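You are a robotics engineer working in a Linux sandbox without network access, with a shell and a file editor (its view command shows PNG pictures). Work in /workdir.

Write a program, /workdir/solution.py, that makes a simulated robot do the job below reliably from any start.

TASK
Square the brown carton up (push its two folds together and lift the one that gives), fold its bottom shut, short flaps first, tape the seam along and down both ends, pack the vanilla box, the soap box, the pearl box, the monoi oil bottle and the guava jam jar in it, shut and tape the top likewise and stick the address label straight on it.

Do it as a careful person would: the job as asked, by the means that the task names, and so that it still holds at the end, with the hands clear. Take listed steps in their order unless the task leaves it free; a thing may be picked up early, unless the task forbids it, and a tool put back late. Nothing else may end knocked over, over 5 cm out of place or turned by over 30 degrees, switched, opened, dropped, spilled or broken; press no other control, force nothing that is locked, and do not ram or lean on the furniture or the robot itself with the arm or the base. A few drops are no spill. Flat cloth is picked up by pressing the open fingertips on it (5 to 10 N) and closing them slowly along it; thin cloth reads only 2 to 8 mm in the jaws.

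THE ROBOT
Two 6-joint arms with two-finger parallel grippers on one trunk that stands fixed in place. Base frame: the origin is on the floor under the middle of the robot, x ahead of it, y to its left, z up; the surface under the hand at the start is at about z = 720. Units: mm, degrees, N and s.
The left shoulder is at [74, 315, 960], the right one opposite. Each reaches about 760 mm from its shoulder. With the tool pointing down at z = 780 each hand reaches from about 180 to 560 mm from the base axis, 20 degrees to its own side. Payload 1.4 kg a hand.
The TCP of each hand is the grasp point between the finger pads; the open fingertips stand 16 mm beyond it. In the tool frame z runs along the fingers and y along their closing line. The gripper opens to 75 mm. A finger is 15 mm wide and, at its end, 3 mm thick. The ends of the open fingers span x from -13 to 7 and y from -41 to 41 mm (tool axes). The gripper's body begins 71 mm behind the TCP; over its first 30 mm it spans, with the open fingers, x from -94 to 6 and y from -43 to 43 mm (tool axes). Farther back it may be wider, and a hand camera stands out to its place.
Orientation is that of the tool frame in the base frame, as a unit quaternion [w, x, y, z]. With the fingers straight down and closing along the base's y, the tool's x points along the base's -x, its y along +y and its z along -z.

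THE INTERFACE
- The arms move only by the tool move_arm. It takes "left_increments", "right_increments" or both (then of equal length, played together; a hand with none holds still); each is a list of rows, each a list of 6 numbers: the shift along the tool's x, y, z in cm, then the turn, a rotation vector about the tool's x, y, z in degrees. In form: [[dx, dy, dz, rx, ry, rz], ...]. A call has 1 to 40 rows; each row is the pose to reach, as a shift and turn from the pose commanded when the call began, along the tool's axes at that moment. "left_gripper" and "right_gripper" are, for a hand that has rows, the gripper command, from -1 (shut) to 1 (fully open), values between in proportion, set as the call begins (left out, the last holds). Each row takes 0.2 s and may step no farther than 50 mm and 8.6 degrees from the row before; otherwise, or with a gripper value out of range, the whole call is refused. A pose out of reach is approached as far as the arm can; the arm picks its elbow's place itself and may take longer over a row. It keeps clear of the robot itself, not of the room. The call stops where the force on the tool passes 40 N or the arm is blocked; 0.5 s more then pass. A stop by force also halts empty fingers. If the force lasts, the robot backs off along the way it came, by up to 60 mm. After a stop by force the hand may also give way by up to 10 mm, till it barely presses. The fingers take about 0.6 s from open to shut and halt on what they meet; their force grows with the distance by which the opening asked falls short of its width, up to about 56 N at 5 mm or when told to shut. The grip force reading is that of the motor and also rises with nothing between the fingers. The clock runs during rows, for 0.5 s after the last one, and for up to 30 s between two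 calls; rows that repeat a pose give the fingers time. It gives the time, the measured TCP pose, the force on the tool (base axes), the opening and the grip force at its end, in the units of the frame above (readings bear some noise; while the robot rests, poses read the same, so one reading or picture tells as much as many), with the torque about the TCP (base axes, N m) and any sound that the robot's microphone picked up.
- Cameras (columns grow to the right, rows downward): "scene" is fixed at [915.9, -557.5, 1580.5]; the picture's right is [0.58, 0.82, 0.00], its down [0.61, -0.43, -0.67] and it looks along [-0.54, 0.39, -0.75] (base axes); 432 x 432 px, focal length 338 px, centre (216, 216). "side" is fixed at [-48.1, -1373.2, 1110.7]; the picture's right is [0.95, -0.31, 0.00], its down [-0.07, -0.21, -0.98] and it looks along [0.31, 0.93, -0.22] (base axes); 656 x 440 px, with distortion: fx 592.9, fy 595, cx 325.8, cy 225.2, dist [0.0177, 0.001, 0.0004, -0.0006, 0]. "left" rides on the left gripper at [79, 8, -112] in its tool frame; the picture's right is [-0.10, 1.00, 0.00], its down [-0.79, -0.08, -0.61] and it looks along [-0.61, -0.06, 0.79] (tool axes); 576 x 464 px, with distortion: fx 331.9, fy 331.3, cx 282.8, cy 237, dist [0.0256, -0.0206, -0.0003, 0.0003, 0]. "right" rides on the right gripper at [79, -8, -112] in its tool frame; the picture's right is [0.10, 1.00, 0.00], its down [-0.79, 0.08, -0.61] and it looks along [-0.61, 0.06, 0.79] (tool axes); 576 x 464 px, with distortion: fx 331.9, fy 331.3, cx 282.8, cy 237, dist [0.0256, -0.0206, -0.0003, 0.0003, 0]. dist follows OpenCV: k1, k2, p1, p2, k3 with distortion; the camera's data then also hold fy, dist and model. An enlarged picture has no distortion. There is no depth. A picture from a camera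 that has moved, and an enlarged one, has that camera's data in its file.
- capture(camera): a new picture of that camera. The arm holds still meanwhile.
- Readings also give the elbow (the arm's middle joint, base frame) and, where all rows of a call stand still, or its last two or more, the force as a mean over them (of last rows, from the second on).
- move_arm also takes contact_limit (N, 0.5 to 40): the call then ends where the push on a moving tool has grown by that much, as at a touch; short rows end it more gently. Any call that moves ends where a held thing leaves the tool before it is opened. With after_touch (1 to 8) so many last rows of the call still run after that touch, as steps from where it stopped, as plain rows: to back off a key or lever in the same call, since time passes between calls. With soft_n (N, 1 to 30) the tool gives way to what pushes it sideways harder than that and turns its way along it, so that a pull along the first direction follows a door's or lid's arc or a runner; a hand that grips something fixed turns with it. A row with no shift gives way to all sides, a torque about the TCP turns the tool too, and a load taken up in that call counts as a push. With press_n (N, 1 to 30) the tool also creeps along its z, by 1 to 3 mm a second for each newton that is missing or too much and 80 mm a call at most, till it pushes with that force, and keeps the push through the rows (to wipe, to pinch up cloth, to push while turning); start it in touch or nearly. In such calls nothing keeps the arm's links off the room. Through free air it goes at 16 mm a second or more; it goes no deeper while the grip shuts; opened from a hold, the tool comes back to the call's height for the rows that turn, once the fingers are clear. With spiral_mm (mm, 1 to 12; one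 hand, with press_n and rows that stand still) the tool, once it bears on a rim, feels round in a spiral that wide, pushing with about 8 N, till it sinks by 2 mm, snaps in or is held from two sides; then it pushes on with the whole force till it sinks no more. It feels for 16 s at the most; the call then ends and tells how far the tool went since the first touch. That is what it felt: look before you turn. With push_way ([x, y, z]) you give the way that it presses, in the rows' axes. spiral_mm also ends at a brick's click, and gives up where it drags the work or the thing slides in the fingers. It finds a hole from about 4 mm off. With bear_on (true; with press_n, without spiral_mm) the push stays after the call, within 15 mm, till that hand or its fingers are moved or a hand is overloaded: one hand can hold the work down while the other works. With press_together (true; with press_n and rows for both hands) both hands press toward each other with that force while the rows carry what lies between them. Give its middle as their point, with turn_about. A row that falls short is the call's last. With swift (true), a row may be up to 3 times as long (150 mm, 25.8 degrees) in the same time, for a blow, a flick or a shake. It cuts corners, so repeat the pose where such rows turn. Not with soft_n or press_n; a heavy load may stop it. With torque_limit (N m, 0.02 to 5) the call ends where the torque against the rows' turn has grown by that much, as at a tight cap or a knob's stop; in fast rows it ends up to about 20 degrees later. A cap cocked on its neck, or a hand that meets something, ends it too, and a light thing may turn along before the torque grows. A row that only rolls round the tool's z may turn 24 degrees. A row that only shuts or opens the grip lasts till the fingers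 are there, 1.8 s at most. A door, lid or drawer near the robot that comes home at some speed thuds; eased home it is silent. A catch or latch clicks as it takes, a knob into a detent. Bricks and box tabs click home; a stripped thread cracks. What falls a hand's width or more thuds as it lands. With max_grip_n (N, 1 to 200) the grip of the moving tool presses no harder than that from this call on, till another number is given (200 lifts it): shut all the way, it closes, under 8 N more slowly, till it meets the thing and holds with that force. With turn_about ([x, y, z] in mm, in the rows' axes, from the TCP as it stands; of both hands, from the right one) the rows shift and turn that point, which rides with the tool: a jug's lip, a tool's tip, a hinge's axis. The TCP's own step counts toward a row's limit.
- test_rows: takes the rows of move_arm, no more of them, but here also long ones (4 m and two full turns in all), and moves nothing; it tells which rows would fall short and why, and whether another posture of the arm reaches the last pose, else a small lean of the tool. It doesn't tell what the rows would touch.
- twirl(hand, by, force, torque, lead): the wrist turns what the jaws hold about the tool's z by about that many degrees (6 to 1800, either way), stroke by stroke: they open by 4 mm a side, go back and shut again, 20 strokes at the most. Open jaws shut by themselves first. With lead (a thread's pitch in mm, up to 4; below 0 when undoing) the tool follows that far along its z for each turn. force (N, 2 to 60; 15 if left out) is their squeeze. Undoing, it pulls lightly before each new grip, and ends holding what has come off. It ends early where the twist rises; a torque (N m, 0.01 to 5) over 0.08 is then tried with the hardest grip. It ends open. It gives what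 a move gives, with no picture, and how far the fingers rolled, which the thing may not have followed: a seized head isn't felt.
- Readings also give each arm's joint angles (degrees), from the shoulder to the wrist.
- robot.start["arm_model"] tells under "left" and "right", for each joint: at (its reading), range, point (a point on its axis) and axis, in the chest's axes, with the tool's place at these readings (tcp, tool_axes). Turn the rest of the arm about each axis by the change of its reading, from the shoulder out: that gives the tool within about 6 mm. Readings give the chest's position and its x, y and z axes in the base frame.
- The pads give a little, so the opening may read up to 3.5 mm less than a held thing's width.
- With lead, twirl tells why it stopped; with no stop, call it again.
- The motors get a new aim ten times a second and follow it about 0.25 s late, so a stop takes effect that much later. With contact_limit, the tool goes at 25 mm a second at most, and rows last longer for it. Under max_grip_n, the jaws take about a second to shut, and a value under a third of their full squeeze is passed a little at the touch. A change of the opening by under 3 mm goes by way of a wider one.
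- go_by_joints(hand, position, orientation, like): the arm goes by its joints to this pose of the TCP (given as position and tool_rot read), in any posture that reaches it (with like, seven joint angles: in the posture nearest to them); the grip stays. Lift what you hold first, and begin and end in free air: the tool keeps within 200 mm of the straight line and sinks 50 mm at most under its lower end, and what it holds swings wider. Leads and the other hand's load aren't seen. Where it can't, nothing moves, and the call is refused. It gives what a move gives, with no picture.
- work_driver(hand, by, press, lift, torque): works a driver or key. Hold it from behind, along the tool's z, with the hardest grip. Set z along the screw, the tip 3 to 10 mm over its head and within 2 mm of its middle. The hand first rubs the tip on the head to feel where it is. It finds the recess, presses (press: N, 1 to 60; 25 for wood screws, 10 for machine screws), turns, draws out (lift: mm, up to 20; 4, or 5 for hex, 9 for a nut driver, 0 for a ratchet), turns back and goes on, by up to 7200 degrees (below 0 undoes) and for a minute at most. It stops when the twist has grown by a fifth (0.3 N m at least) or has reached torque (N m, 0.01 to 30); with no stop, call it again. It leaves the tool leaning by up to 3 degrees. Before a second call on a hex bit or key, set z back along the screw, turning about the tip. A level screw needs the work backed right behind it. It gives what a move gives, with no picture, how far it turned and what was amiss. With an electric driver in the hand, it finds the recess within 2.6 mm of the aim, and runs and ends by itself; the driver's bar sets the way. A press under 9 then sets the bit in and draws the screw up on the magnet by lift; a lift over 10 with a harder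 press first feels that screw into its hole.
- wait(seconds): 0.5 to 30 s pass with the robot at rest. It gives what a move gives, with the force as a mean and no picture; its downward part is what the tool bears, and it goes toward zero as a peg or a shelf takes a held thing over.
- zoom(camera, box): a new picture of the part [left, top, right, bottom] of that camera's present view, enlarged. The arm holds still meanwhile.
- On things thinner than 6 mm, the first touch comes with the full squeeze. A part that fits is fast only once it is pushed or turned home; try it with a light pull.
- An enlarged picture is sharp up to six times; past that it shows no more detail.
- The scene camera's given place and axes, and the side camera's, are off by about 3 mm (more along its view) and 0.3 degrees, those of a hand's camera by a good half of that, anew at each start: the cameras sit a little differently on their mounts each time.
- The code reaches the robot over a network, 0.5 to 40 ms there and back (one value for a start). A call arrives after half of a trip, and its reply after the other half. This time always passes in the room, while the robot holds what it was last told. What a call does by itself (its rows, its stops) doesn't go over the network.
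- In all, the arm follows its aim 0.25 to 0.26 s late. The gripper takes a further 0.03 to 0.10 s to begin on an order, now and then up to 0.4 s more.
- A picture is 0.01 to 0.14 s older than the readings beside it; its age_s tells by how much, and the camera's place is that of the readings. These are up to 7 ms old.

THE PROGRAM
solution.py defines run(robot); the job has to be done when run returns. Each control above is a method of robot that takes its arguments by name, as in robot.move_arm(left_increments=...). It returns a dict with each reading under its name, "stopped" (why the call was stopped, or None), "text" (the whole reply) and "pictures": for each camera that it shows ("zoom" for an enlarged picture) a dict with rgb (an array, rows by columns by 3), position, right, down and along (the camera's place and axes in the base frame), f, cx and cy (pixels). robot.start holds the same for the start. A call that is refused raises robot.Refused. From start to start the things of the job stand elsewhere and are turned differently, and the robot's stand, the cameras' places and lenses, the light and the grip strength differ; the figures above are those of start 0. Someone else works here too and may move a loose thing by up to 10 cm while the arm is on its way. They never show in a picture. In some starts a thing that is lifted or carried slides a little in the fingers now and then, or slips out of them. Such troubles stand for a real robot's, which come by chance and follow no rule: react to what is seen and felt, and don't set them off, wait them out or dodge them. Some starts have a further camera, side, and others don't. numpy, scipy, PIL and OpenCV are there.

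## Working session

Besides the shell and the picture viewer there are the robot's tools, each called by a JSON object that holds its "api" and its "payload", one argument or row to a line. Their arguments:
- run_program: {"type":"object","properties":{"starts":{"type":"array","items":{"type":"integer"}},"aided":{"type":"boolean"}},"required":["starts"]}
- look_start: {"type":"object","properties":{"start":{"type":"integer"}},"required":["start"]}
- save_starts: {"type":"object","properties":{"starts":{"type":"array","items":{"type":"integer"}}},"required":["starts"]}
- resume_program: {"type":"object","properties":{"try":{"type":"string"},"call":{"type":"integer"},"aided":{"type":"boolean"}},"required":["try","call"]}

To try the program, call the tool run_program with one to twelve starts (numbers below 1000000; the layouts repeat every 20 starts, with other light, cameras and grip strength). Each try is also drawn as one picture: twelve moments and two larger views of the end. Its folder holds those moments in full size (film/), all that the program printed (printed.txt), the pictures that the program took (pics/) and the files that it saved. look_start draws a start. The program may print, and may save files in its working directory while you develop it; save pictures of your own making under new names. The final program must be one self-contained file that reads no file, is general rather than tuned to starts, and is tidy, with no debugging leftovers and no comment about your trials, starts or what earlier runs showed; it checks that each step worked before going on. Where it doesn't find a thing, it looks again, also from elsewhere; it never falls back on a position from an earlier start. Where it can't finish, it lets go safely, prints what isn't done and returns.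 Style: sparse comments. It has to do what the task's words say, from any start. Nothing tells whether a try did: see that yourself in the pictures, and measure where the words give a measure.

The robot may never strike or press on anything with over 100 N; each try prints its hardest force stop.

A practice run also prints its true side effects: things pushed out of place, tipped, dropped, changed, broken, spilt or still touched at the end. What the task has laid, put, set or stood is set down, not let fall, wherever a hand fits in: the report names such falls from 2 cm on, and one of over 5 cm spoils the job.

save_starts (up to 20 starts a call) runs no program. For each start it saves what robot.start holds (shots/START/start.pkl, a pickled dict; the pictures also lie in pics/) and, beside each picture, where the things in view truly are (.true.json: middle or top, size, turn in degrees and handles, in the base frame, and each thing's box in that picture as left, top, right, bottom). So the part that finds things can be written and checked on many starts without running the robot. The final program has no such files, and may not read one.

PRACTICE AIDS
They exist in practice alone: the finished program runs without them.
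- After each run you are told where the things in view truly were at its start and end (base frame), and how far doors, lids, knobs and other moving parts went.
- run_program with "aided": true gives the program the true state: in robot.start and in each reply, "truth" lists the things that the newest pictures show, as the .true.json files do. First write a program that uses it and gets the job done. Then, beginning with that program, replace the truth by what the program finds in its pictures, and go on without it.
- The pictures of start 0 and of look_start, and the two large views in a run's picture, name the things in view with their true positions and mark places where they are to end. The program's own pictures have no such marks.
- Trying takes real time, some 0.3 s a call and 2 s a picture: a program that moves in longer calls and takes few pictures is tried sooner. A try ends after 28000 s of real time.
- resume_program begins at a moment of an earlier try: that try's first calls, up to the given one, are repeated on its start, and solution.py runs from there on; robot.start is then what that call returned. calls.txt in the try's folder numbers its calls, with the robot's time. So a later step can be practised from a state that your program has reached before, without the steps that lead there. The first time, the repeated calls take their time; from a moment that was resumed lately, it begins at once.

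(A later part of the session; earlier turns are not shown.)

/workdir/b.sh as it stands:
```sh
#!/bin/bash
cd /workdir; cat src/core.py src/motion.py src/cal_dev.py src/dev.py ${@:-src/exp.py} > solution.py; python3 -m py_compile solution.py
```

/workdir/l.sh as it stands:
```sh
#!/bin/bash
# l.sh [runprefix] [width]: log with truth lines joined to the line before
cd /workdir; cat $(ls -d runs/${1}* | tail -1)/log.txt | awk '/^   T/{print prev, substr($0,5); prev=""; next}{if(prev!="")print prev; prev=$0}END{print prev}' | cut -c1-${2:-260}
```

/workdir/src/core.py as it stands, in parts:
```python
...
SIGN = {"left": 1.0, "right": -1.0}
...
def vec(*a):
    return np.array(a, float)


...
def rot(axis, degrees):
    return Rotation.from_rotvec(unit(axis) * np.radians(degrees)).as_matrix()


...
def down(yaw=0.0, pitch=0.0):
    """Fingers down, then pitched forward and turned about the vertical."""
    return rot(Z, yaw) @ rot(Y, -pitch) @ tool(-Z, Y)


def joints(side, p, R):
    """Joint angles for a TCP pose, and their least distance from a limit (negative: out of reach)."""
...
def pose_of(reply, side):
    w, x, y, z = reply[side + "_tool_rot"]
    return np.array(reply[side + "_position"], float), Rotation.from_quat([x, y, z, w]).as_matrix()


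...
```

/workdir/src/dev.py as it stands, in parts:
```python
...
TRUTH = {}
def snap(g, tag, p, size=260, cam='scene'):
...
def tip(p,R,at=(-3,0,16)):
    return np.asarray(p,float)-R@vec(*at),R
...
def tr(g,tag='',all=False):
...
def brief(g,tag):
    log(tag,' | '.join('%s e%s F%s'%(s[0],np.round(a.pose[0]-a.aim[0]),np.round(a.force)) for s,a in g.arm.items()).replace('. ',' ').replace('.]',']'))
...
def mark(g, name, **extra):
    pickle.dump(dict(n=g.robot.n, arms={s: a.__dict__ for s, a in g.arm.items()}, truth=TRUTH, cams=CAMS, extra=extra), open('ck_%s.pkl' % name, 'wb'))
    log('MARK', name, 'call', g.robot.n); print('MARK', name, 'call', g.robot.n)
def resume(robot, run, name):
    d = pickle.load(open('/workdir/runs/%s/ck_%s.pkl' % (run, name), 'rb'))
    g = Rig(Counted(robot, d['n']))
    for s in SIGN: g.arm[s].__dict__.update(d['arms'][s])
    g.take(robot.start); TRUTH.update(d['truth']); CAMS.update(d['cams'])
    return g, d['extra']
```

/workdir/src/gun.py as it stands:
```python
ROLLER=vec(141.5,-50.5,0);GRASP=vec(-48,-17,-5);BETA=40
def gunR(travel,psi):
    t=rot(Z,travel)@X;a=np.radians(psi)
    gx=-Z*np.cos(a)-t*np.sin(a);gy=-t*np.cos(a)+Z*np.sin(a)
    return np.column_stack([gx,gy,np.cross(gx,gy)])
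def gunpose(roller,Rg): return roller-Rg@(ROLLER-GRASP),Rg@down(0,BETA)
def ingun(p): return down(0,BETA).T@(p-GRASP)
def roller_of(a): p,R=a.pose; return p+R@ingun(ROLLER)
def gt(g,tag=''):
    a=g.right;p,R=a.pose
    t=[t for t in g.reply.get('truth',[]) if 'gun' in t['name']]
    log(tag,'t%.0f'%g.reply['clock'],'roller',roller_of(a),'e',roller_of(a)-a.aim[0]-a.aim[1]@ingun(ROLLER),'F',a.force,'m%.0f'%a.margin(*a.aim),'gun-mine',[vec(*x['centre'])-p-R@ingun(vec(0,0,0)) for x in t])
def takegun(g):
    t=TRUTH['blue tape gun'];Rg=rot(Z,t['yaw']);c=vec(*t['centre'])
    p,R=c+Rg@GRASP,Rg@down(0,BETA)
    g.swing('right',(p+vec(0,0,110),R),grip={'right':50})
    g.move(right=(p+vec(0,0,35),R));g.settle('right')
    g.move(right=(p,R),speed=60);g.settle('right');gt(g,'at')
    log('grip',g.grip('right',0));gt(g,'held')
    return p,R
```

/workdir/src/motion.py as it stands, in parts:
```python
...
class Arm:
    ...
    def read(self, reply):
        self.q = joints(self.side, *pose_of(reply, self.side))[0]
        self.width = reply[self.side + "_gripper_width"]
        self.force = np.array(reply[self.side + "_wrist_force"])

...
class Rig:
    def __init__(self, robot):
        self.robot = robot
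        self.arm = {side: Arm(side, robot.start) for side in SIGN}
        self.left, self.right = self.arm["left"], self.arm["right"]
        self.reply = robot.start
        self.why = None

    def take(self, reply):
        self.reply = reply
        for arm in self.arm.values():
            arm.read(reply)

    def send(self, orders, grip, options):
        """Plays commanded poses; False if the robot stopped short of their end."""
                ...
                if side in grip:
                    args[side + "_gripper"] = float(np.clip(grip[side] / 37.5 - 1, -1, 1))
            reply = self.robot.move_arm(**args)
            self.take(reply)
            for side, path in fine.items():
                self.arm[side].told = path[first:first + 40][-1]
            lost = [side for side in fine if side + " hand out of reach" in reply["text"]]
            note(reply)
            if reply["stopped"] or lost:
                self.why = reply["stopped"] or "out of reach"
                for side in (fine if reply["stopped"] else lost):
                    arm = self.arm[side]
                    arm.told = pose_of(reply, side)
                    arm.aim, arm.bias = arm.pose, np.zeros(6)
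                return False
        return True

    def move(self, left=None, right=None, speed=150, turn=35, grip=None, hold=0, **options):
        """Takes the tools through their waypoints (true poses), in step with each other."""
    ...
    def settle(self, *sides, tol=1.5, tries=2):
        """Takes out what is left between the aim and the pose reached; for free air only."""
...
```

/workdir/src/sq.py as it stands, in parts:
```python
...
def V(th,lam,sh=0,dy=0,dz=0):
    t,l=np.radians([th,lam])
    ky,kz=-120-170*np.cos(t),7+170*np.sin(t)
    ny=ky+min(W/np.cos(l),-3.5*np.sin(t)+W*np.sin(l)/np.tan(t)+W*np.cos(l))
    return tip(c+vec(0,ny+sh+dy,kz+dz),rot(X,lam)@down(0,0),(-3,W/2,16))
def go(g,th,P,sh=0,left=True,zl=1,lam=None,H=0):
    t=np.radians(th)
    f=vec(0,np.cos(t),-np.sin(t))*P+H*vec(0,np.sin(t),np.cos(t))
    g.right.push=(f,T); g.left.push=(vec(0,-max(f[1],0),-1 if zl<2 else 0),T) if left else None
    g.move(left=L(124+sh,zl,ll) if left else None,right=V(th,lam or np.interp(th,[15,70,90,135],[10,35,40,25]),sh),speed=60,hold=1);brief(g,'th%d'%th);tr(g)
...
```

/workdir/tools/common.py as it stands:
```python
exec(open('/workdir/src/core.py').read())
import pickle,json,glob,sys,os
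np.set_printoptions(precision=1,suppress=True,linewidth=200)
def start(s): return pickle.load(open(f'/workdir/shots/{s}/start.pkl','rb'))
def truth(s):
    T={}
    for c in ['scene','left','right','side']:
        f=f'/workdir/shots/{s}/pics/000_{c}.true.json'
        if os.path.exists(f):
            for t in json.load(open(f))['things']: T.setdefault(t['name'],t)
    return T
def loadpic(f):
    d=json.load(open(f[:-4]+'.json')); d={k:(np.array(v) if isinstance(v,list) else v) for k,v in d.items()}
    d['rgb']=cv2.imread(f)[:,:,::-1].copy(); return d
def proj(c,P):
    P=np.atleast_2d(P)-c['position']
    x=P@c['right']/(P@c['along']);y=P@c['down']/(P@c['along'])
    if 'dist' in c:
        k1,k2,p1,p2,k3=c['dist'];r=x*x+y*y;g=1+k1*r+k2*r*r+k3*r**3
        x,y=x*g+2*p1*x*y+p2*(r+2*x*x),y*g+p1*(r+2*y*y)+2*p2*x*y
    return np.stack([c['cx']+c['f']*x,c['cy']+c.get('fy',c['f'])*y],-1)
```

{"api": "resume_program", "payload": {
  "try": "019_start0",
  "call": 19,
  "aided": true
}}

```text
start 0: the program ran to its end; ended at 49 s after 22 calls; force stops 0; side effects: gift carton left is still touched; gift gun is still touched; picture: runs/020_start0/film.png
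truly, at the start (base frame, mm): brown carton middle [405.0, 35.0, 722.0], turned -90.0 degrees; vanilla box middle [488.0, -574.0, 733.0], turned 179.0 degrees; brown carton inside top [355.0, 35.0, 808.0], turned -90.0 degrees; soap box middle [349.0, 301.0, 734.0], turned -39.0 degrees; pearl box middle [313.0, 402.0, 737.0], turned 36.0 degrees; monoi oil bottle middle [242.0, 315.0, 759.0], turned 64.0 degrees; guava jam jar middle [444.0, 419.0, 753.0], turned -56.0 degrees; address label middle [565.0, 295.0, 795.0], turned -90.0 degrees; brown carton back bottom flap middle [306.0, -135.0, 732.0], turned to 0.0 degrees (shut 90.0, open 0.0); brown carton front bottom flap middle [306.0, 35.0, 722.0], turned to 0.0 degrees (shut 90.0, open 0.0); brown carton right bottom flap middle [310.0, -170.0, 725.0], turned to -0.0 degrees (shut 90.0, open 0.0); brown carton left bottom flap middle [310.0, 70.0, 729.0], turned to 0.0 degrees (shut 90.0, open 0.0); brown carton back wall middle [405.0, -135.0, 732.0], turned to 178.0 degrees (shut 90.0, open 0.0); brown carton right wall middle [405.0, -170.0, 725.0], turned to 2.0 degrees (shut 90.0, open 0.0); brown carton left wall middle [405.0, 70.0, 729.0], turned to 2.0 degrees (shut 90.0, open 0.0); brown carton back top flap middle [504.0, -135.0, 732.0], turned to 0.0 degrees (shut 90.0, open 0.0)
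truly, at the end (base frame, mm): brown carton middle [405.0, 35.0, 722.0], turned -90.0 degrees; vanilla box middle [488.0, -574.0, 733.0], turned 179.0 degrees; brown carton inside top [355.0, 35.0, 808.0], turned -90.0 degrees; soap box middle [349.0, 301.0, 734.0], turned -39.0 degrees; pearl box middle [313.0, 402.0, 737.0], turned 36.0 degrees; monoi oil bottle middle [242.0, 315.0, 759.0], turned 64.0 degrees; guava jam jar middle [444.0, 419.0, 753.0], turned -56.0 degrees; address label middle [565.0, 295.0, 795.0], turned -90.0 degrees; brown carton left wall middle [405.0, 70.0, 729.0], turned to 2.0 degrees (shut 90.0, open 0.0); blue tape gun middle [407.0, -160.0, 943.0], turned 177.0 degrees; brown carton left bottom flap middle [310.0, 70.0, 729.0], turned to 0.0 degrees (shut 90.0, open 0.0); brown carton left top flap middle [500.0, 70.0, 729.0], turned to 0.0 degrees (shut 90.0, open 0.0); brown carton front bottom flap middle [306.0, 35.0, 722.0], turned to 0.1 degrees (shut 90.0, open 0.0); brown carton front top flap middle [504.0, 35.0, 722.0], turned to 0.1 degrees (shut 90.0, open 0.0); brown carton back wall middle [405.0, -135.0, 732.0], turned to 178.0 degrees (shut 90.0, open 0.0); brown carton back bottom flap middle [306.0, -135.0, 732.0], turned to 0.0 degrees (shut 90.0, open 0.0)
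truly, parts that move: brown carton back bottom flap turns from 90 (shut) to 0 (open) degrees: 0 at the start, 0 to 0 on the way, 0 at the end; brown carton front bottom flap turns from 90 (shut) to 0 (open) degrees: 0 at the start, 0 to 0.1 on the way, 0.1 at the end; brown carton right bottom flap turns from 90 (shut) to 0 (open) degrees: -0 at the start, -0 to -0 on the way, -0 at the end; brown carton left bottom flap turns from 90 (shut) to 0 (open) degrees: 0 at the start, 0 to 0 on the way, 0 at the end; brown carton back wall turns from 90 (shut) to 0 (open) degrees: 178 at the start, 178 to 178 on the way, 178 at the end; brown carton right wall turns from 90 (shut) to 0 (open) degrees: 2 at the start, 2 to 2 on the way, 2 at the end; brown carton left wall turns from 90 (shut) to 0 (open) degrees: 2 at the start, 2 to 2 on the way, 2 at the end; brown carton back top flap turns from 90 (shut) to 0 (open) degrees: 0 at the start, 0 to 0.5 on the way, 0.5 at the end
MARK pull call 25
```

```bash
cd /workdir; ./l.sh | grep -v truth; tools/m.py last 's*.jpg' 4 420
```

```text
480,750,15 t28 roller [ 479.3 -164.3  748.8] e [-0.7 -4.3 -1.2] F [0.2 1.2 2.5] m32 gun-mine [array([-0.2, -0.6, -3.5])]
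460,750,15 t29 roller [ 463.3 -161.   748.6] e [ 3.3 -1.  -1.4] F [ 3.7 -1.1 -0.5] m32 gun-mine [array([ 0.3, -0.7, -3.4])]
430,750,15 t30 roller [ 432.  -160.7  748.4] e [ 2.  -0.7 -1.6] F [ 2.  -0.2 -0.6] m32 gun-mine [array([-0.1, -0.1, -3.1])]
400,750,15 t32 roller [ 402.9 -160.8  748.3] e [ 2.9 -0.8 -1.7] F [ 2.3 -0.9 -0.4] m33 gun-mine [array([ 0.3, -0.9, -3.1])]
MARK pull call 25
380,775,15 t33 roller [ 385.6 -156.2  779.4] e [5.6 3.8 4.4] F [ 2.4  0.2 -4.3] m33 gun-mine [array([-0.7, -1.3, -4.3])]
350,780,15 t35 roller [ 356.1 -155.7  784.9] e [6.1 4.3 4.9] F [ 1.5  0.1 -3.7] m33 gun-mine [array([-0.2, -0.8, -3.8])]
350,760,-15 t38 roller [ 355.5 -156.   764.6] e [5.5 4.  4.6] F [-1.9  1.3 -4.4] m19 gun-mine [array([-0.3, -2.7, -5.2])]
340,756,-30 t40 roller [ 359.1 -157.4  750.2] e [19.1  2.6 -5.8] F [-5.5  0.  -4.3] m0 gun-mine [array([-1.2, -1.8, -5.5])]
335,760,-42 t42 roller [ 454.9 -119.5  740.1] e [119.9  40.5 -19.9] F [-7.9  2.4  8.4] m-20 gun-mine [array([-4.2, -0.6, -1.3])]
320,765,-55 t43 roller [512.9 -78.6 735. ] e [192.9  81.4 -30. ] F [ 2.4  0.9 14.8] m-40 gun-mine [array([-9.5,  0.7,  1.2])]
310,830,-20 t48 roller [ 312.4 -156.1  830.9] e [2.4 3.9 0.9] F [ 3.6 -2.1 -2.9] m4 gun-mine [array([-0.3, -0.9, -3.5])]
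/workdir/runs/020_start0 10 (988, 1680, 3)
```

View /workdir/view/a.png

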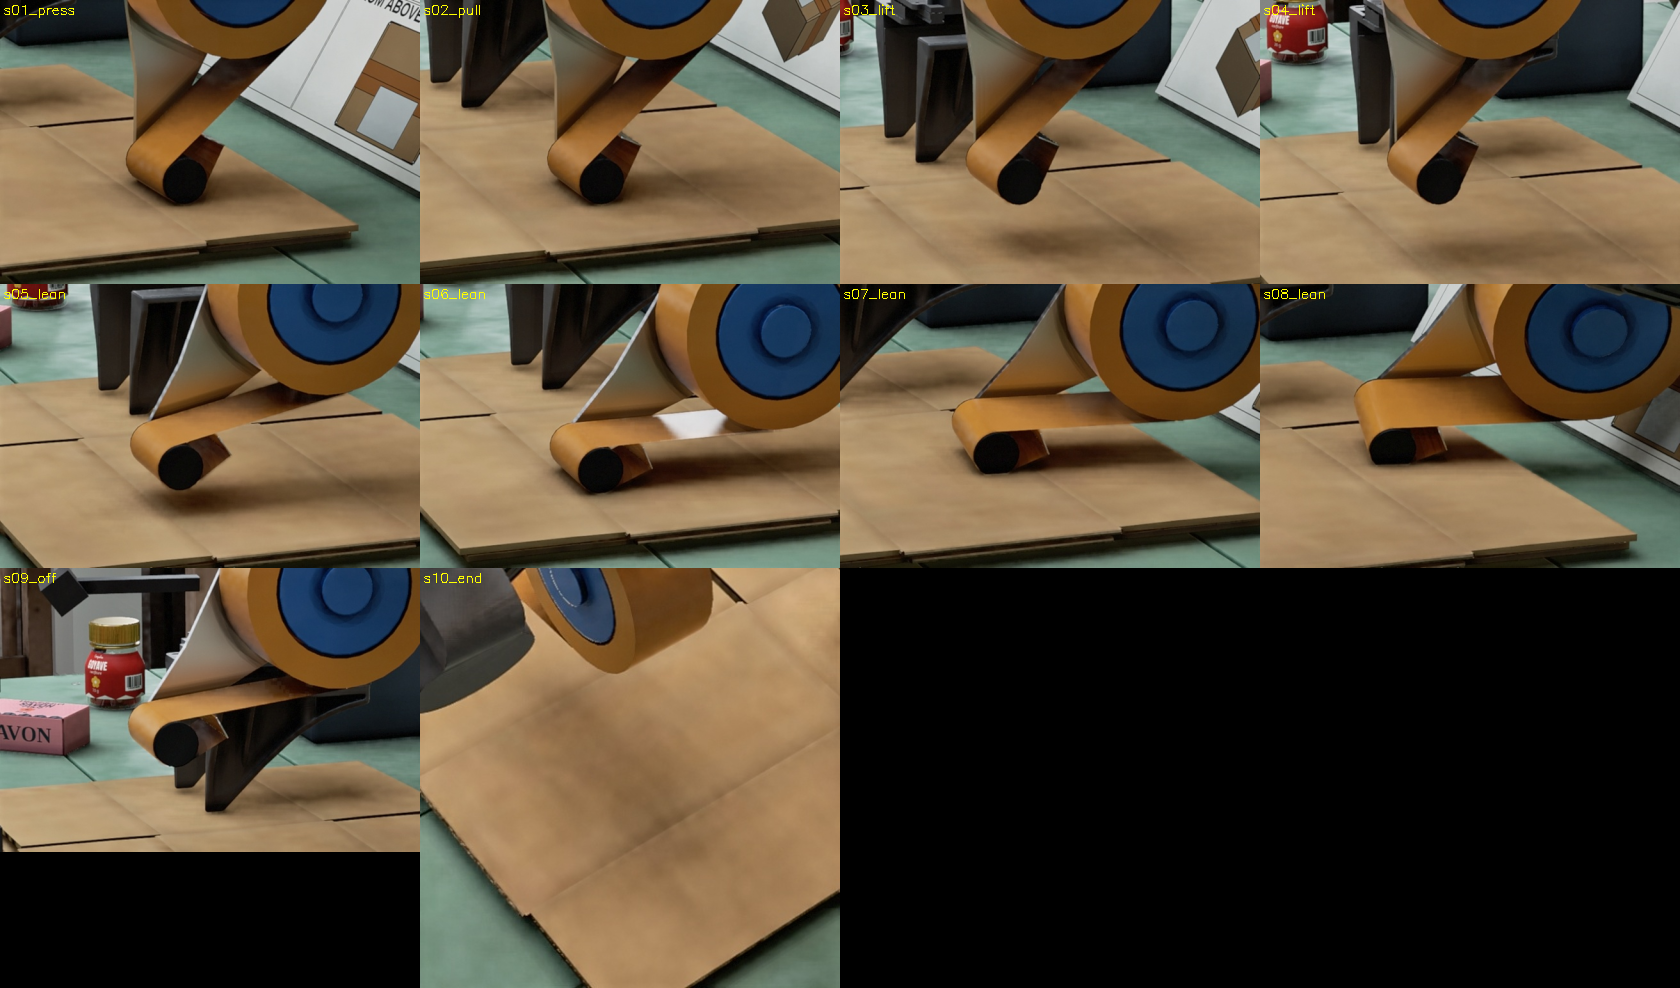

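```bash
cd /workdir
cat > tools/k1.py <<'E'
exec(open('/workdir/tools/common.py').read())
exec(open('/workdir/src/gun.py').read())
def path(c,phi,top,p0,p1,p2,d=45):
    t=rot(Z,phi)@X;c=vec(*c,top)
    return [(c-t*134-Z*d,p0),(c-t*134+Z*8,p0),(c-t*60+Z*12,p0*.7+p1*.3),(c+t*40+Z*12,p0*.3+p1*.7),(c+t*132+Z*10,p1),(c+t*134-Z*d,p1),(c+t*140-Z*d,p2)]
def score(side,Rt,c,phi,top,p0=12,p1=52,p2=35):
    m=99
    for r,psi in path(c,phi,top,p0,p1,p2):
        Rg=gunR(phi,psi);p,R=r-Rg@(ROLLER-GRASP),Rg@Rt
        q,mm=joints(side,p,R);m=min(m,mm,160-q[2])
        pts=[r+Rg@(vec(-153,-17,0)-ROLLER),p,p+R@vec(85,0,-122),p+R@vec(-44,0,-166),p+R@vec(-44,0,-100)]
        for a in pts:
            m=min(m,max(a[0]-190,a[2]-930)/2,max(a[0]-120,abs(a[1])-150)/2)
        if m<-15: break
    return m
for name,side,f in [('normal R','right',lambda b:down(0,b)),('reverse R','right',lambda b:down(180,-b)),('reverse L','left',lambda b:down(180,-b))]:
  for top in (838,916):
    res=[]
    for phi in range(0,360,15):
        best=max((score(side,f(b),(cx,cy),phi,top),b,cx,cy) for b in (0,20,40) for cx in (350,400,450) for cy in (-200,-100,0,100))
        if best[0]>-8: res.append('%d:%.0f(b%d %d,%d)'%(phi,*best))
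    print(name,top,*res)
E
time python3 tools/k1.py
```

```text
normal R 838 180:-4(b20 400,-200) 195:-7(b20 350,-100)
normal R 916 165:-7(b40 450,-200)
reverse R 838 45:-7(b0 400,-200) 60:-4(b0 450,-200) 75:-4(b0 450,-100) 90:16(b20 450,-200) 105:23(b20 450,-200) 120:17(b0 450,0) 135:17(b0 450,100) 150:4(b40 450,100) 165:1(b0 450,100) 180:-8(b20 450,100) 195:-2(b40 350,-100)
reverse R 916 60:3(b0 400,-200) 75:8(b0 450,-200) 90:15(b20 450,-200) 105:23(b20 450,-200) 120:25(b40 450,-200) 135:19(b0 450,100) 150:1(b20 450,100) 165:1(b0 450,100) 180:-8(b0 450,100)
reverse L 838 0:-1(b0 350,0) 15:6(b0 400,0) 30:16(b0 450,0) 45:37(b0 450,-200) 60:36(b20 450,-100) 75:32(b40 400,0) 90:32(b40 450,100) 105:10(b40 450,100) 120:-4(b40 350,100)
reverse L 916 0:1(b0 350,100) 15:14(b0 350,-100) 30:25(b0 400,-100) 45:37(b0 450,-100) 60:36(b20 450,0) 75:34(b20 450,100) 90:25(b40 350,100) 105:13(b40 350,100) 120:1(b20 350,100)
real	0m10.146s
user	0m9.967s
sys	0m0.147s
```

```bash
cd /workdir
cat > tools/k2.py <<'E'
exec(open('/workdir/tools/common.py').read())
HAND=np.array([[7,s*41,16] for s in(1,-1)]+[[-100,s*60,-55] for s in(1,-1)]+[[6,s*67,-62] for s in(1,-1)]+[[-94,s*43,-100] for s in(1,-1)]+[[97,0,-110],[97,0,-135],[-73,0,-190]],float)
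for cam in (1,-1):
 for dl in (15,25,35,45):
  for g0 in (45,60,75):
    out=[]
    for cx,cy in ((400,-50),(340,-50),(500,30)):
      m=99;j3=0;j5=0;low=999;pen=99
      for ga in range(0,91,15):
        z=720+141*np.sin(np.radians(ga))+87*np.cos(np.radians(ga))
        for side in SIGN:
            s=SIGN[side];d=np.radians(dl)
            zt=vec(0,-s*np.cos(d),-np.sin(d));xt=cam*vec(0,-s*np.sin(d),np.cos(d))
            R=rot(Y,ga-g0)@np.column_stack([xt,np.cross(zt,xt),zt])
            p=vec(cx,cy+s*122,z)-R@vec(-3,0,16)
            q,mm=joints(side,p,R);m=min(m,mm);j3=max(j3,q[2]);j5=max(j5,abs(q[4]-90))
            P=p+HAND@R.T;low=min(low,P[2:,2].min());pen=min(pen,(s*(P[2:,1]-cy)-122).min())
      out.append('m%.0f j3 %.0f j5 %.0f low%.0f pen%.0f'%(m,j3,j5,low,pen))
    print(cam,dl,g0,' | '.join(out))
E
python3 tools/k2.py
```

```text
1 15 45 m-1 j3 130 j5 79 low711 pen73 | m-6 j3 145 j5 79 low711 pen73 | m-19 j3 102 j5 78 low711 pen73
1 15 60 m1 j3 132 j5 82 low717 pen73 | m-7 j3 147 j5 83 low717 pen73 | m-4 j3 104 j5 79 low717 pen73
1 15 75 m-4 j3 134 j5 84 low730 pen73 | m-19 j3 148 j5 85 low730 pen73 | m8 j3 106 j5 80 low730 pen73
1 25 45 m-2 j3 136 j5 71 low724 pen67 | m7 j3 150 j5 72 low724 pen67 | m-25 j3 110 j5 68 low724 pen67
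1 25 60 m8 j3 139 j5 73 low726 pen67 | m-8 j3 153 j5 75 low726 pen67 | m-5 j3 113 j5 69 low726 pen67
1 25 75 m-9 j3 140 j5 75 low734 pen67 | m-25 j3 154 j5 77 low734 pen67 | m14 j3 115 j5 70 low734 pen67
1 35 45 m-4 j3 143 j5 61 low737 pen46 | m6 j3 156 j5 62 low737 pen46 | m-36 j3 117 j5 58 low737 pen46
1 35 60 m6 j3 145 j5 63 low736 pen46 | m-11 j3 158 j5 64 low736 pen46 | m-9 j3 121 j5 58 low736 pen46
1 35 75 m-14 j3 147 j5 64 low739 pen46 | m-32 j3 161 j5 66 low739 pen46 | m9 j3 123 j5 59 low739 pen46
1 45 45 m-8 j3 148 j5 51 low752 pen18 | m3 j3 161 j5 52 low752 pen18 | m-36 j3 123 j5 49 low752 pen18
1 45 60 m4 j3 152 j5 51 low746 pen18 | m-13 j3 165 j5 52 low746 pen18 | m-16 j3 129 j5 48 low746 pen18
1 45 75 m-19 j3 154 j5 52 low744 pen18 | m-38 j3 167 j5 54 low744 pen18 | m5 j3 130 j5 47 low744 pen18
-1 15 45 m-13 j3 146 j5 79 low762 pen43 | m-13 j3 159 j5 79 low762 pen43 | m-39 j3 122 j5 78 low762 pen43
-1 15 60 m-6 j3 148 j5 81 low755 pen43 | m-25 j3 162 j5 82 low755 pen43 | m-18 j3 125 j5 77 low755 pen43
-1 15 75 m-22 j3 151 j5 83 low745 pen43 | m-41 j3 163 j5 85 low745 pen43 | m3 j3 127 j5 78 low745 pen43
-1 25 45 m-13 j3 151 j5 71 low777 pen23 | m-1 j3 164 j5 72 low777 pen23 | m-37 j3 127 j5 69 low777 pen23
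-1 25 60 m-4 j3 155 j5 69 low761 pen23 | m-24 j3 168 j5 70 low761 pen23 | m-25 j3 132 j5 68 low761 pen23
-1 25 75 m-25 j3 157 j5 70 low749 pen23 | m-45 j3 170 j5 71 low749 pen23 | m-0 j3 134 j5 66 low749 pen23
-1 35 45 m-15 j3 155 j5 63 low786 pen3 | m-2 j3 169 j5 64 low786 pen3 | m-36 j3 131 j5 61 low786 pen3
-1 35 60 m-2 j3 161 j5 60 low768 pen3 | m-21 j3 174 j5 60 low768 pen3 | m-24 j3 138 j5 59 low768 pen3
-1 35 75 m-29 j3 163 j5 56 low752 pen3 | m-55 j3 177 j5 56 low752 pen3 | m-3 j3 139 j5 56 low752 pen3
-1 45 45 m-19 j3 159 j5 55 low794 pen-18 | m-4 j3 173 j5 56 low794 pen-18 | m-39 j3 135 j5 52 low794 pen-18
-1 45 60 m1 j3 166 j5 51 low773 pen-18 | m-27 j3 178 j5 52 low773 pen-18 | m-24 j3 142 j5 50 low773 pen-18
-1 45 75 m-36 j3 167 j5 47 low755 pen-18 | m-66 j3 181 j5 46 low755 pen-18 | m-6 j3 143 j5 47 low755 pen-18
```

```bash
cd /workdir; python3 - <<'E'
s=open('/workdir/src/motion.py').read()
s=s.replace("""            if reply["stopped"] or lost:
                self.why""","""            if reply["stopped"] and "held thing left" in reply["stopped"] and not self.carrying:
                for side in fine:
                    self.arm[side].told = pose_of(reply, side)
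                done = int(re.search(r"in row (\\d+)", reply["text"]).group(1))
                return self.send({side: path[first + done - 1:] for side, path in fine.items()}, grip, options)
            if reply["stopped"] or lost:
                self.why""").replace("        self.why = None\n","        self.why = None\n        self.carrying = False\n")
open('/workdir/src/motion.py','w').write(s)
E
sed -i '1i import re\n' src/core.py
cat > src/exp.py <<'E'
def side(s,p,dl,pitch,roll):
    R=rot(Y,pitch-90)@rot(X,-SIGN[s]*(90-dl))@down()@rot(Z,roll*-SIGN[s])
    return tip(p,R)
def run(robot):
    g,_=resume(robot,'014_start0','sq')
    sh=-102
    for th in (100,118,135): go(g,th,np.interp(th,[100,130],[6,3]),sh,False,H=2)
    g.take(robot.wait(seconds=30));g.robot.n+=1;tr(g)
    g.right.push=None
    g.move(right=[V(th,30,sh,0,12) for th in (125,110,100,90)]+[V(90,30,sh,-40,30)],speed=80);tr(g)
    mark(g,'set')
    cc=vec(*TRUTH['brown carton']['centre']);cc[2]=807
    def both(dy,z,pitch,roll,F=0,dx=0,sp=80):
        for s in SIGN: g.arm[s].push=(vec(0,-SIGN[s]*F,0),T)
        g.move(**{s:side(s,cc+vec(dx,SIGN[s]*(122+dy),z),40,pitch,roll) for s in SIGN},speed=sp,grip={'left':0,'right':0});brief(g,'%d %d %d'%(z,pitch,roll));tr(g)
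    both(30,130,70,0,sp=150)
    both(15,0,70,0);g.settle('left','right');both(0,0,70,0);both(0,0,70,0,7)
    both(0,70,70,0,7)
    both(0,80,100,0,7)
    both(0,80,70,0,7)
    both(0,80,70,30,7)
    both(0,80,70,60,7)
    snap(g,'a',cc,300,'side')
    both(0,80,70,0,7)
    both(0,80,70,-30,7)
    both(0,80,70,0,7)
E
./b.sh src/sq.py src/exp.py
```

```text
(no output)
```

{"api": "resume_program", "payload": {
  "try": "014_start0",
  "call": 17,
  "aided": true
}}

```text
start 0: the program ran to its end; ended at 86 s after 21 calls; force stops 0; side effects: gift carton right is still touched; gift carton left is still touched; picture: runs/021_start0/film.png
truly, at the start (base frame, mm): brown carton middle [405.0, 35.0, 722.0], turned -90.0 degrees; vanilla box middle [488.0, -574.0, 733.0], turned 179.0 degrees; brown carton inside top [355.0, 35.0, 808.0], turned -90.0 degrees; soap box middle [349.0, 301.0, 734.0], turned -39.0 degrees; pearl box middle [313.0, 402.0, 737.0], turned 36.0 degrees; monoi oil bottle middle [242.0, 315.0, 759.0], turned 64.0 degrees; guava jam jar middle [444.0, 419.0, 753.0], turned -56.0 degrees; address label middle [565.0, 295.0, 795.0], turned -90.0 degrees; brown carton back bottom flap middle [306.0, -135.0, 732.0], turned to 0.0 degrees (shut 90.0, open 0.0); brown carton front bottom flap middle [306.0, 35.0, 722.0], turned to 0.0 degrees (shut 90.0, open 0.0); brown carton right bottom flap middle [310.0, -170.0, 725.0], turned to -0.0 degrees (shut 90.0, open 0.0); brown carton left bottom flap middle [310.0, 70.0, 729.0], turned to 0.0 degrees (shut 90.0, open 0.0); brown carton back wall middle [405.0, -135.0, 732.0], turned to 178.0 degrees (shut 90.0, open 0.0); brown carton right wall middle [405.0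, -170.0, 725.0], turned to 2.0 degrees (shut 90.0, open 0.0); brown carton left wall middle [405.0, 70.0, 729.0], turned to 2.0 degrees (shut 90.0, open 0.0); brown carton back top flap middle [504.0, -135.0, 732.0], turned to 0.0 degrees (shut 90.0, open 0.0)
truly, at the end (base frame, mm): brown carton middle [406.0, -71.0, 801.0], turned -90.0 degrees; vanilla box middle [488.0, -574.0, 733.0], turned 179.0 degrees; soap box middle [349.0, 301.0, 734.0], turned -39.0 degrees; pearl box middle [313.0, 402.0, 737.0], turned 36.0 degrees; monoi oil bottle middle [242.0, 315.0, 759.0], turned 64.0 degrees; guava jam jar middle [444.0, 419.0, 753.0], turned -56.0 degrees; address label middle [565.0, 295.0, 795.0], turned -90.0 degrees; brown carton right wall middle [409.0, -197.0, 887.0], turned to 86.8 degrees (shut 90.0, open 0.0); brown carton left wall middle [407.0, 46.0, 888.0], turned to 86.8 degrees (shut 90.0, open 0.0); brown carton right bottom flap middle [314.0, -198.0, 890.0], turned to 0.0 degrees (shut 90.0, open 0.0); brown carton left bottom flap middle [312.0, 45.0, 890.0], turned to -0.0 degrees (shut 90.0, open 0.0); brown carton left top flap middle [502.0, 47.0, 885.0], turned to -0.0 degrees (shut 90.0, open 0.0); brown carton right top flap middle [504.0, -197.0, 885.0], turned to 0.0 degrees (shut 90.0, open 0.0); brown carton back wall middle [410.0, -80.0, 974.0], turned to 93.2 degrees (shut 90.0, open 0.0); brown carton back bottom flap middle [312.0, -81.0, 977.0], turned to 0.0 degrees (shut 90.0, open 0.0); brown carton back top flap middle [509.0, -79.0, 972.0], turned to 0.0 degrees (shut 90.0, open 0.0)
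truly, parts that move: brown carton back bottom flap turns from 90 (shut) to 0 (open) degrees: 0 at the start, 0 to 0 on the way, 0 at the end; brown carton front bottom flap turns from 90 (shut) to 0 (open) degrees: 0 at the start, 0 to 0 on the way, 0 at the end; brown carton right bottom flap turns from 90 (shut) to 0 (open) degrees: -0 at the start, -0 to -0 on the way, 0 at the end; brown carton left bottom flap turns from 90 (shut) to 0 (open) degrees: 0 at the start, 0 to 0 on the way, -0 at the end; brown carton back wall turns from 90 (shut) to 0 (open) degrees: 178 at the start, 45 to 178 on the way, 93.2 at the end; brown carton right wall turns from 90 (shut) to 0 (open) degrees: 2 at the start, 2 to 135 on the way, 86.8 at the end; brown carton left wall turns from 90 (shut) to 0 (open) degrees: 2 at the start, 2 to 135 on the way, 86.8 at the end; brown carton back top flap turns from 90 (shut) to 0 (open) degrees: 0 at the start, 0 to 0 on the way, 0 at the end
MARK set call 22
```

```bash
cd /workdir; ./l.sh | grep -v truth; tools/m.py last 's*.jpg' 1 600
```

```text
th100 l e[ 0  0 -1] F[ 1 -0  0] | r e[ 2  3 10] F[0 0 8]   t28 w=98  C405,-64,722 y-89 t0
th118 l e[ 0  0 -1] F[ 0  0 -2] | r e[3 9 8] F[-1  1  6]   t30 w=118  C405,-64,722 y-89 t0
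th135 l e[ 0  0 -1] F[ 1 -0  0] | r e[3 4 8] F[-3  0  6]   t32 w=135  C407,-75,722 y-90 t0
   t62 w=135  C407,-75,722 y-90 t0
   t65 w=94  C407,-75,722 y-90 t0
MARK set call 22
130 70 0 l e[-2  1 -2] F[-0  1  0] | r e[ 3 -0 -1] F[ 3 -0 -0]   t67 w=93  C407,-75,722 y-90 t0
0 70 0 l e[-2  1 -1] F[ 0 -0 -0] | r e[1 0 2] F[ 0 -0  0]   t70 w=93  C407,-75,722 y-90 t0
0 70 0 l e[-2  1 -1] F[-4  2  1] | r e[ 1 -3 -1] F[ 3 -2 -2]   t72 w=90  C408,-76,722 y-90 t0
0 70 0 l e[ 0 -2  0] F[ 1  6 -0] | r e[-0 -2 -1] F[ 2 -8 -2]   t73 w=90  C408,-76,722 y-91 t0
70 70 0 l e[-2 -0 -5] F[ 2  7 -2] | r e[-0 -0 -4] F[-0 -7 -2]   t74 w=88  C405,-72,788 y-90 t1
80 100 0 l e[-0 -2  1] F[-2  6 -0] | r e[ 1 -1 -2] F[ 0 -7 -0]   t76 w=88  C367,-71,813 y-89 t30
80 70 0 l e[-3 -0 -4] F[ 4  4 -2] | r e[-1  0 -3] F[ 2 -6 -1]   t78 w=87  C403,-72,798 y-90 t2
80 70 30 l e[-1  2 -5] F[-0  8  1] | r e[ 1 -2 -3] F[-1 -7  0]   t79 w=87  C372,-72,806 y-89 t25
80 70 60 l e[ 1  3 -5] F[ 1  7 -1] | r e[ 2 -5 -4] F[-0 -7  0]   t81 w=87  C351,-72,823 y-90 t46
80 70 0 l e[-1  0 -5] F[ 0  6 -2] | r e[-0  0 -3] F[ 2 -7 -2]   t83 w=87  C401,-71,798 y-90 t4
80 70 -30 l e[-4  1 -6] F[ 0  7 -2] | r e[ 1 -1 -3] F[ 2 -6 -1]   t85 w=87  C434,-71,801 y-89 t20
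80 70 0 l e[-1 -1 -0] F[-2  7  0] | r e[ 1 -1 -2] F[-3 -5 -1]   t86 w=87  C406,-71,801 y-90 t1

/workdir/runs/021_start0 1 (406, 600, 3)
```

View /workdir/view/a.png

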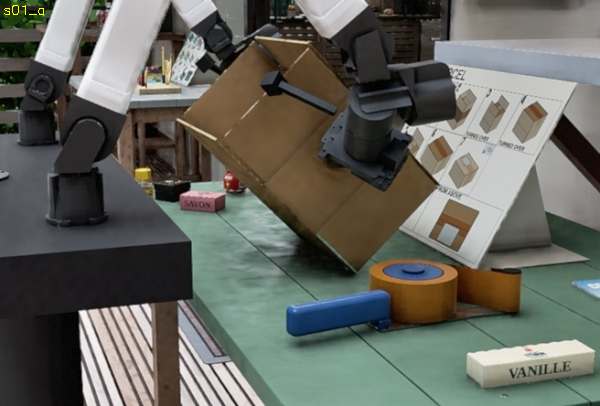

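```bash
cd /workdir && ls && ls src tools runs
```

```text
__pycache__
b.sh
l.sh
pics
runs
shots
solution.py
src
start0
tools
view
runs:
002_start10
003_start0
004_start0
004_start1
004_start5
005_start0
006_start0
006_start1
006_start5
007_start19
007_start4
008_start0
009_start0
010_start0
011_start0
012_start0
013_start0
014_start0
015_start0
016_start0
017_start0
018_start0
019_start0
020_start0
021_start0

src:
cal_dev.py
core.py
dev.py
exp.py
gun.py
motion.py
sq.py

tools:
cal1.py
cal2.py
cal3.py
cal4.py
cal5.py
common.py
k1.py
k2.py
kin0.py
m.py
t1.py
t2.py
t3.py
t4.py
t5.py
```

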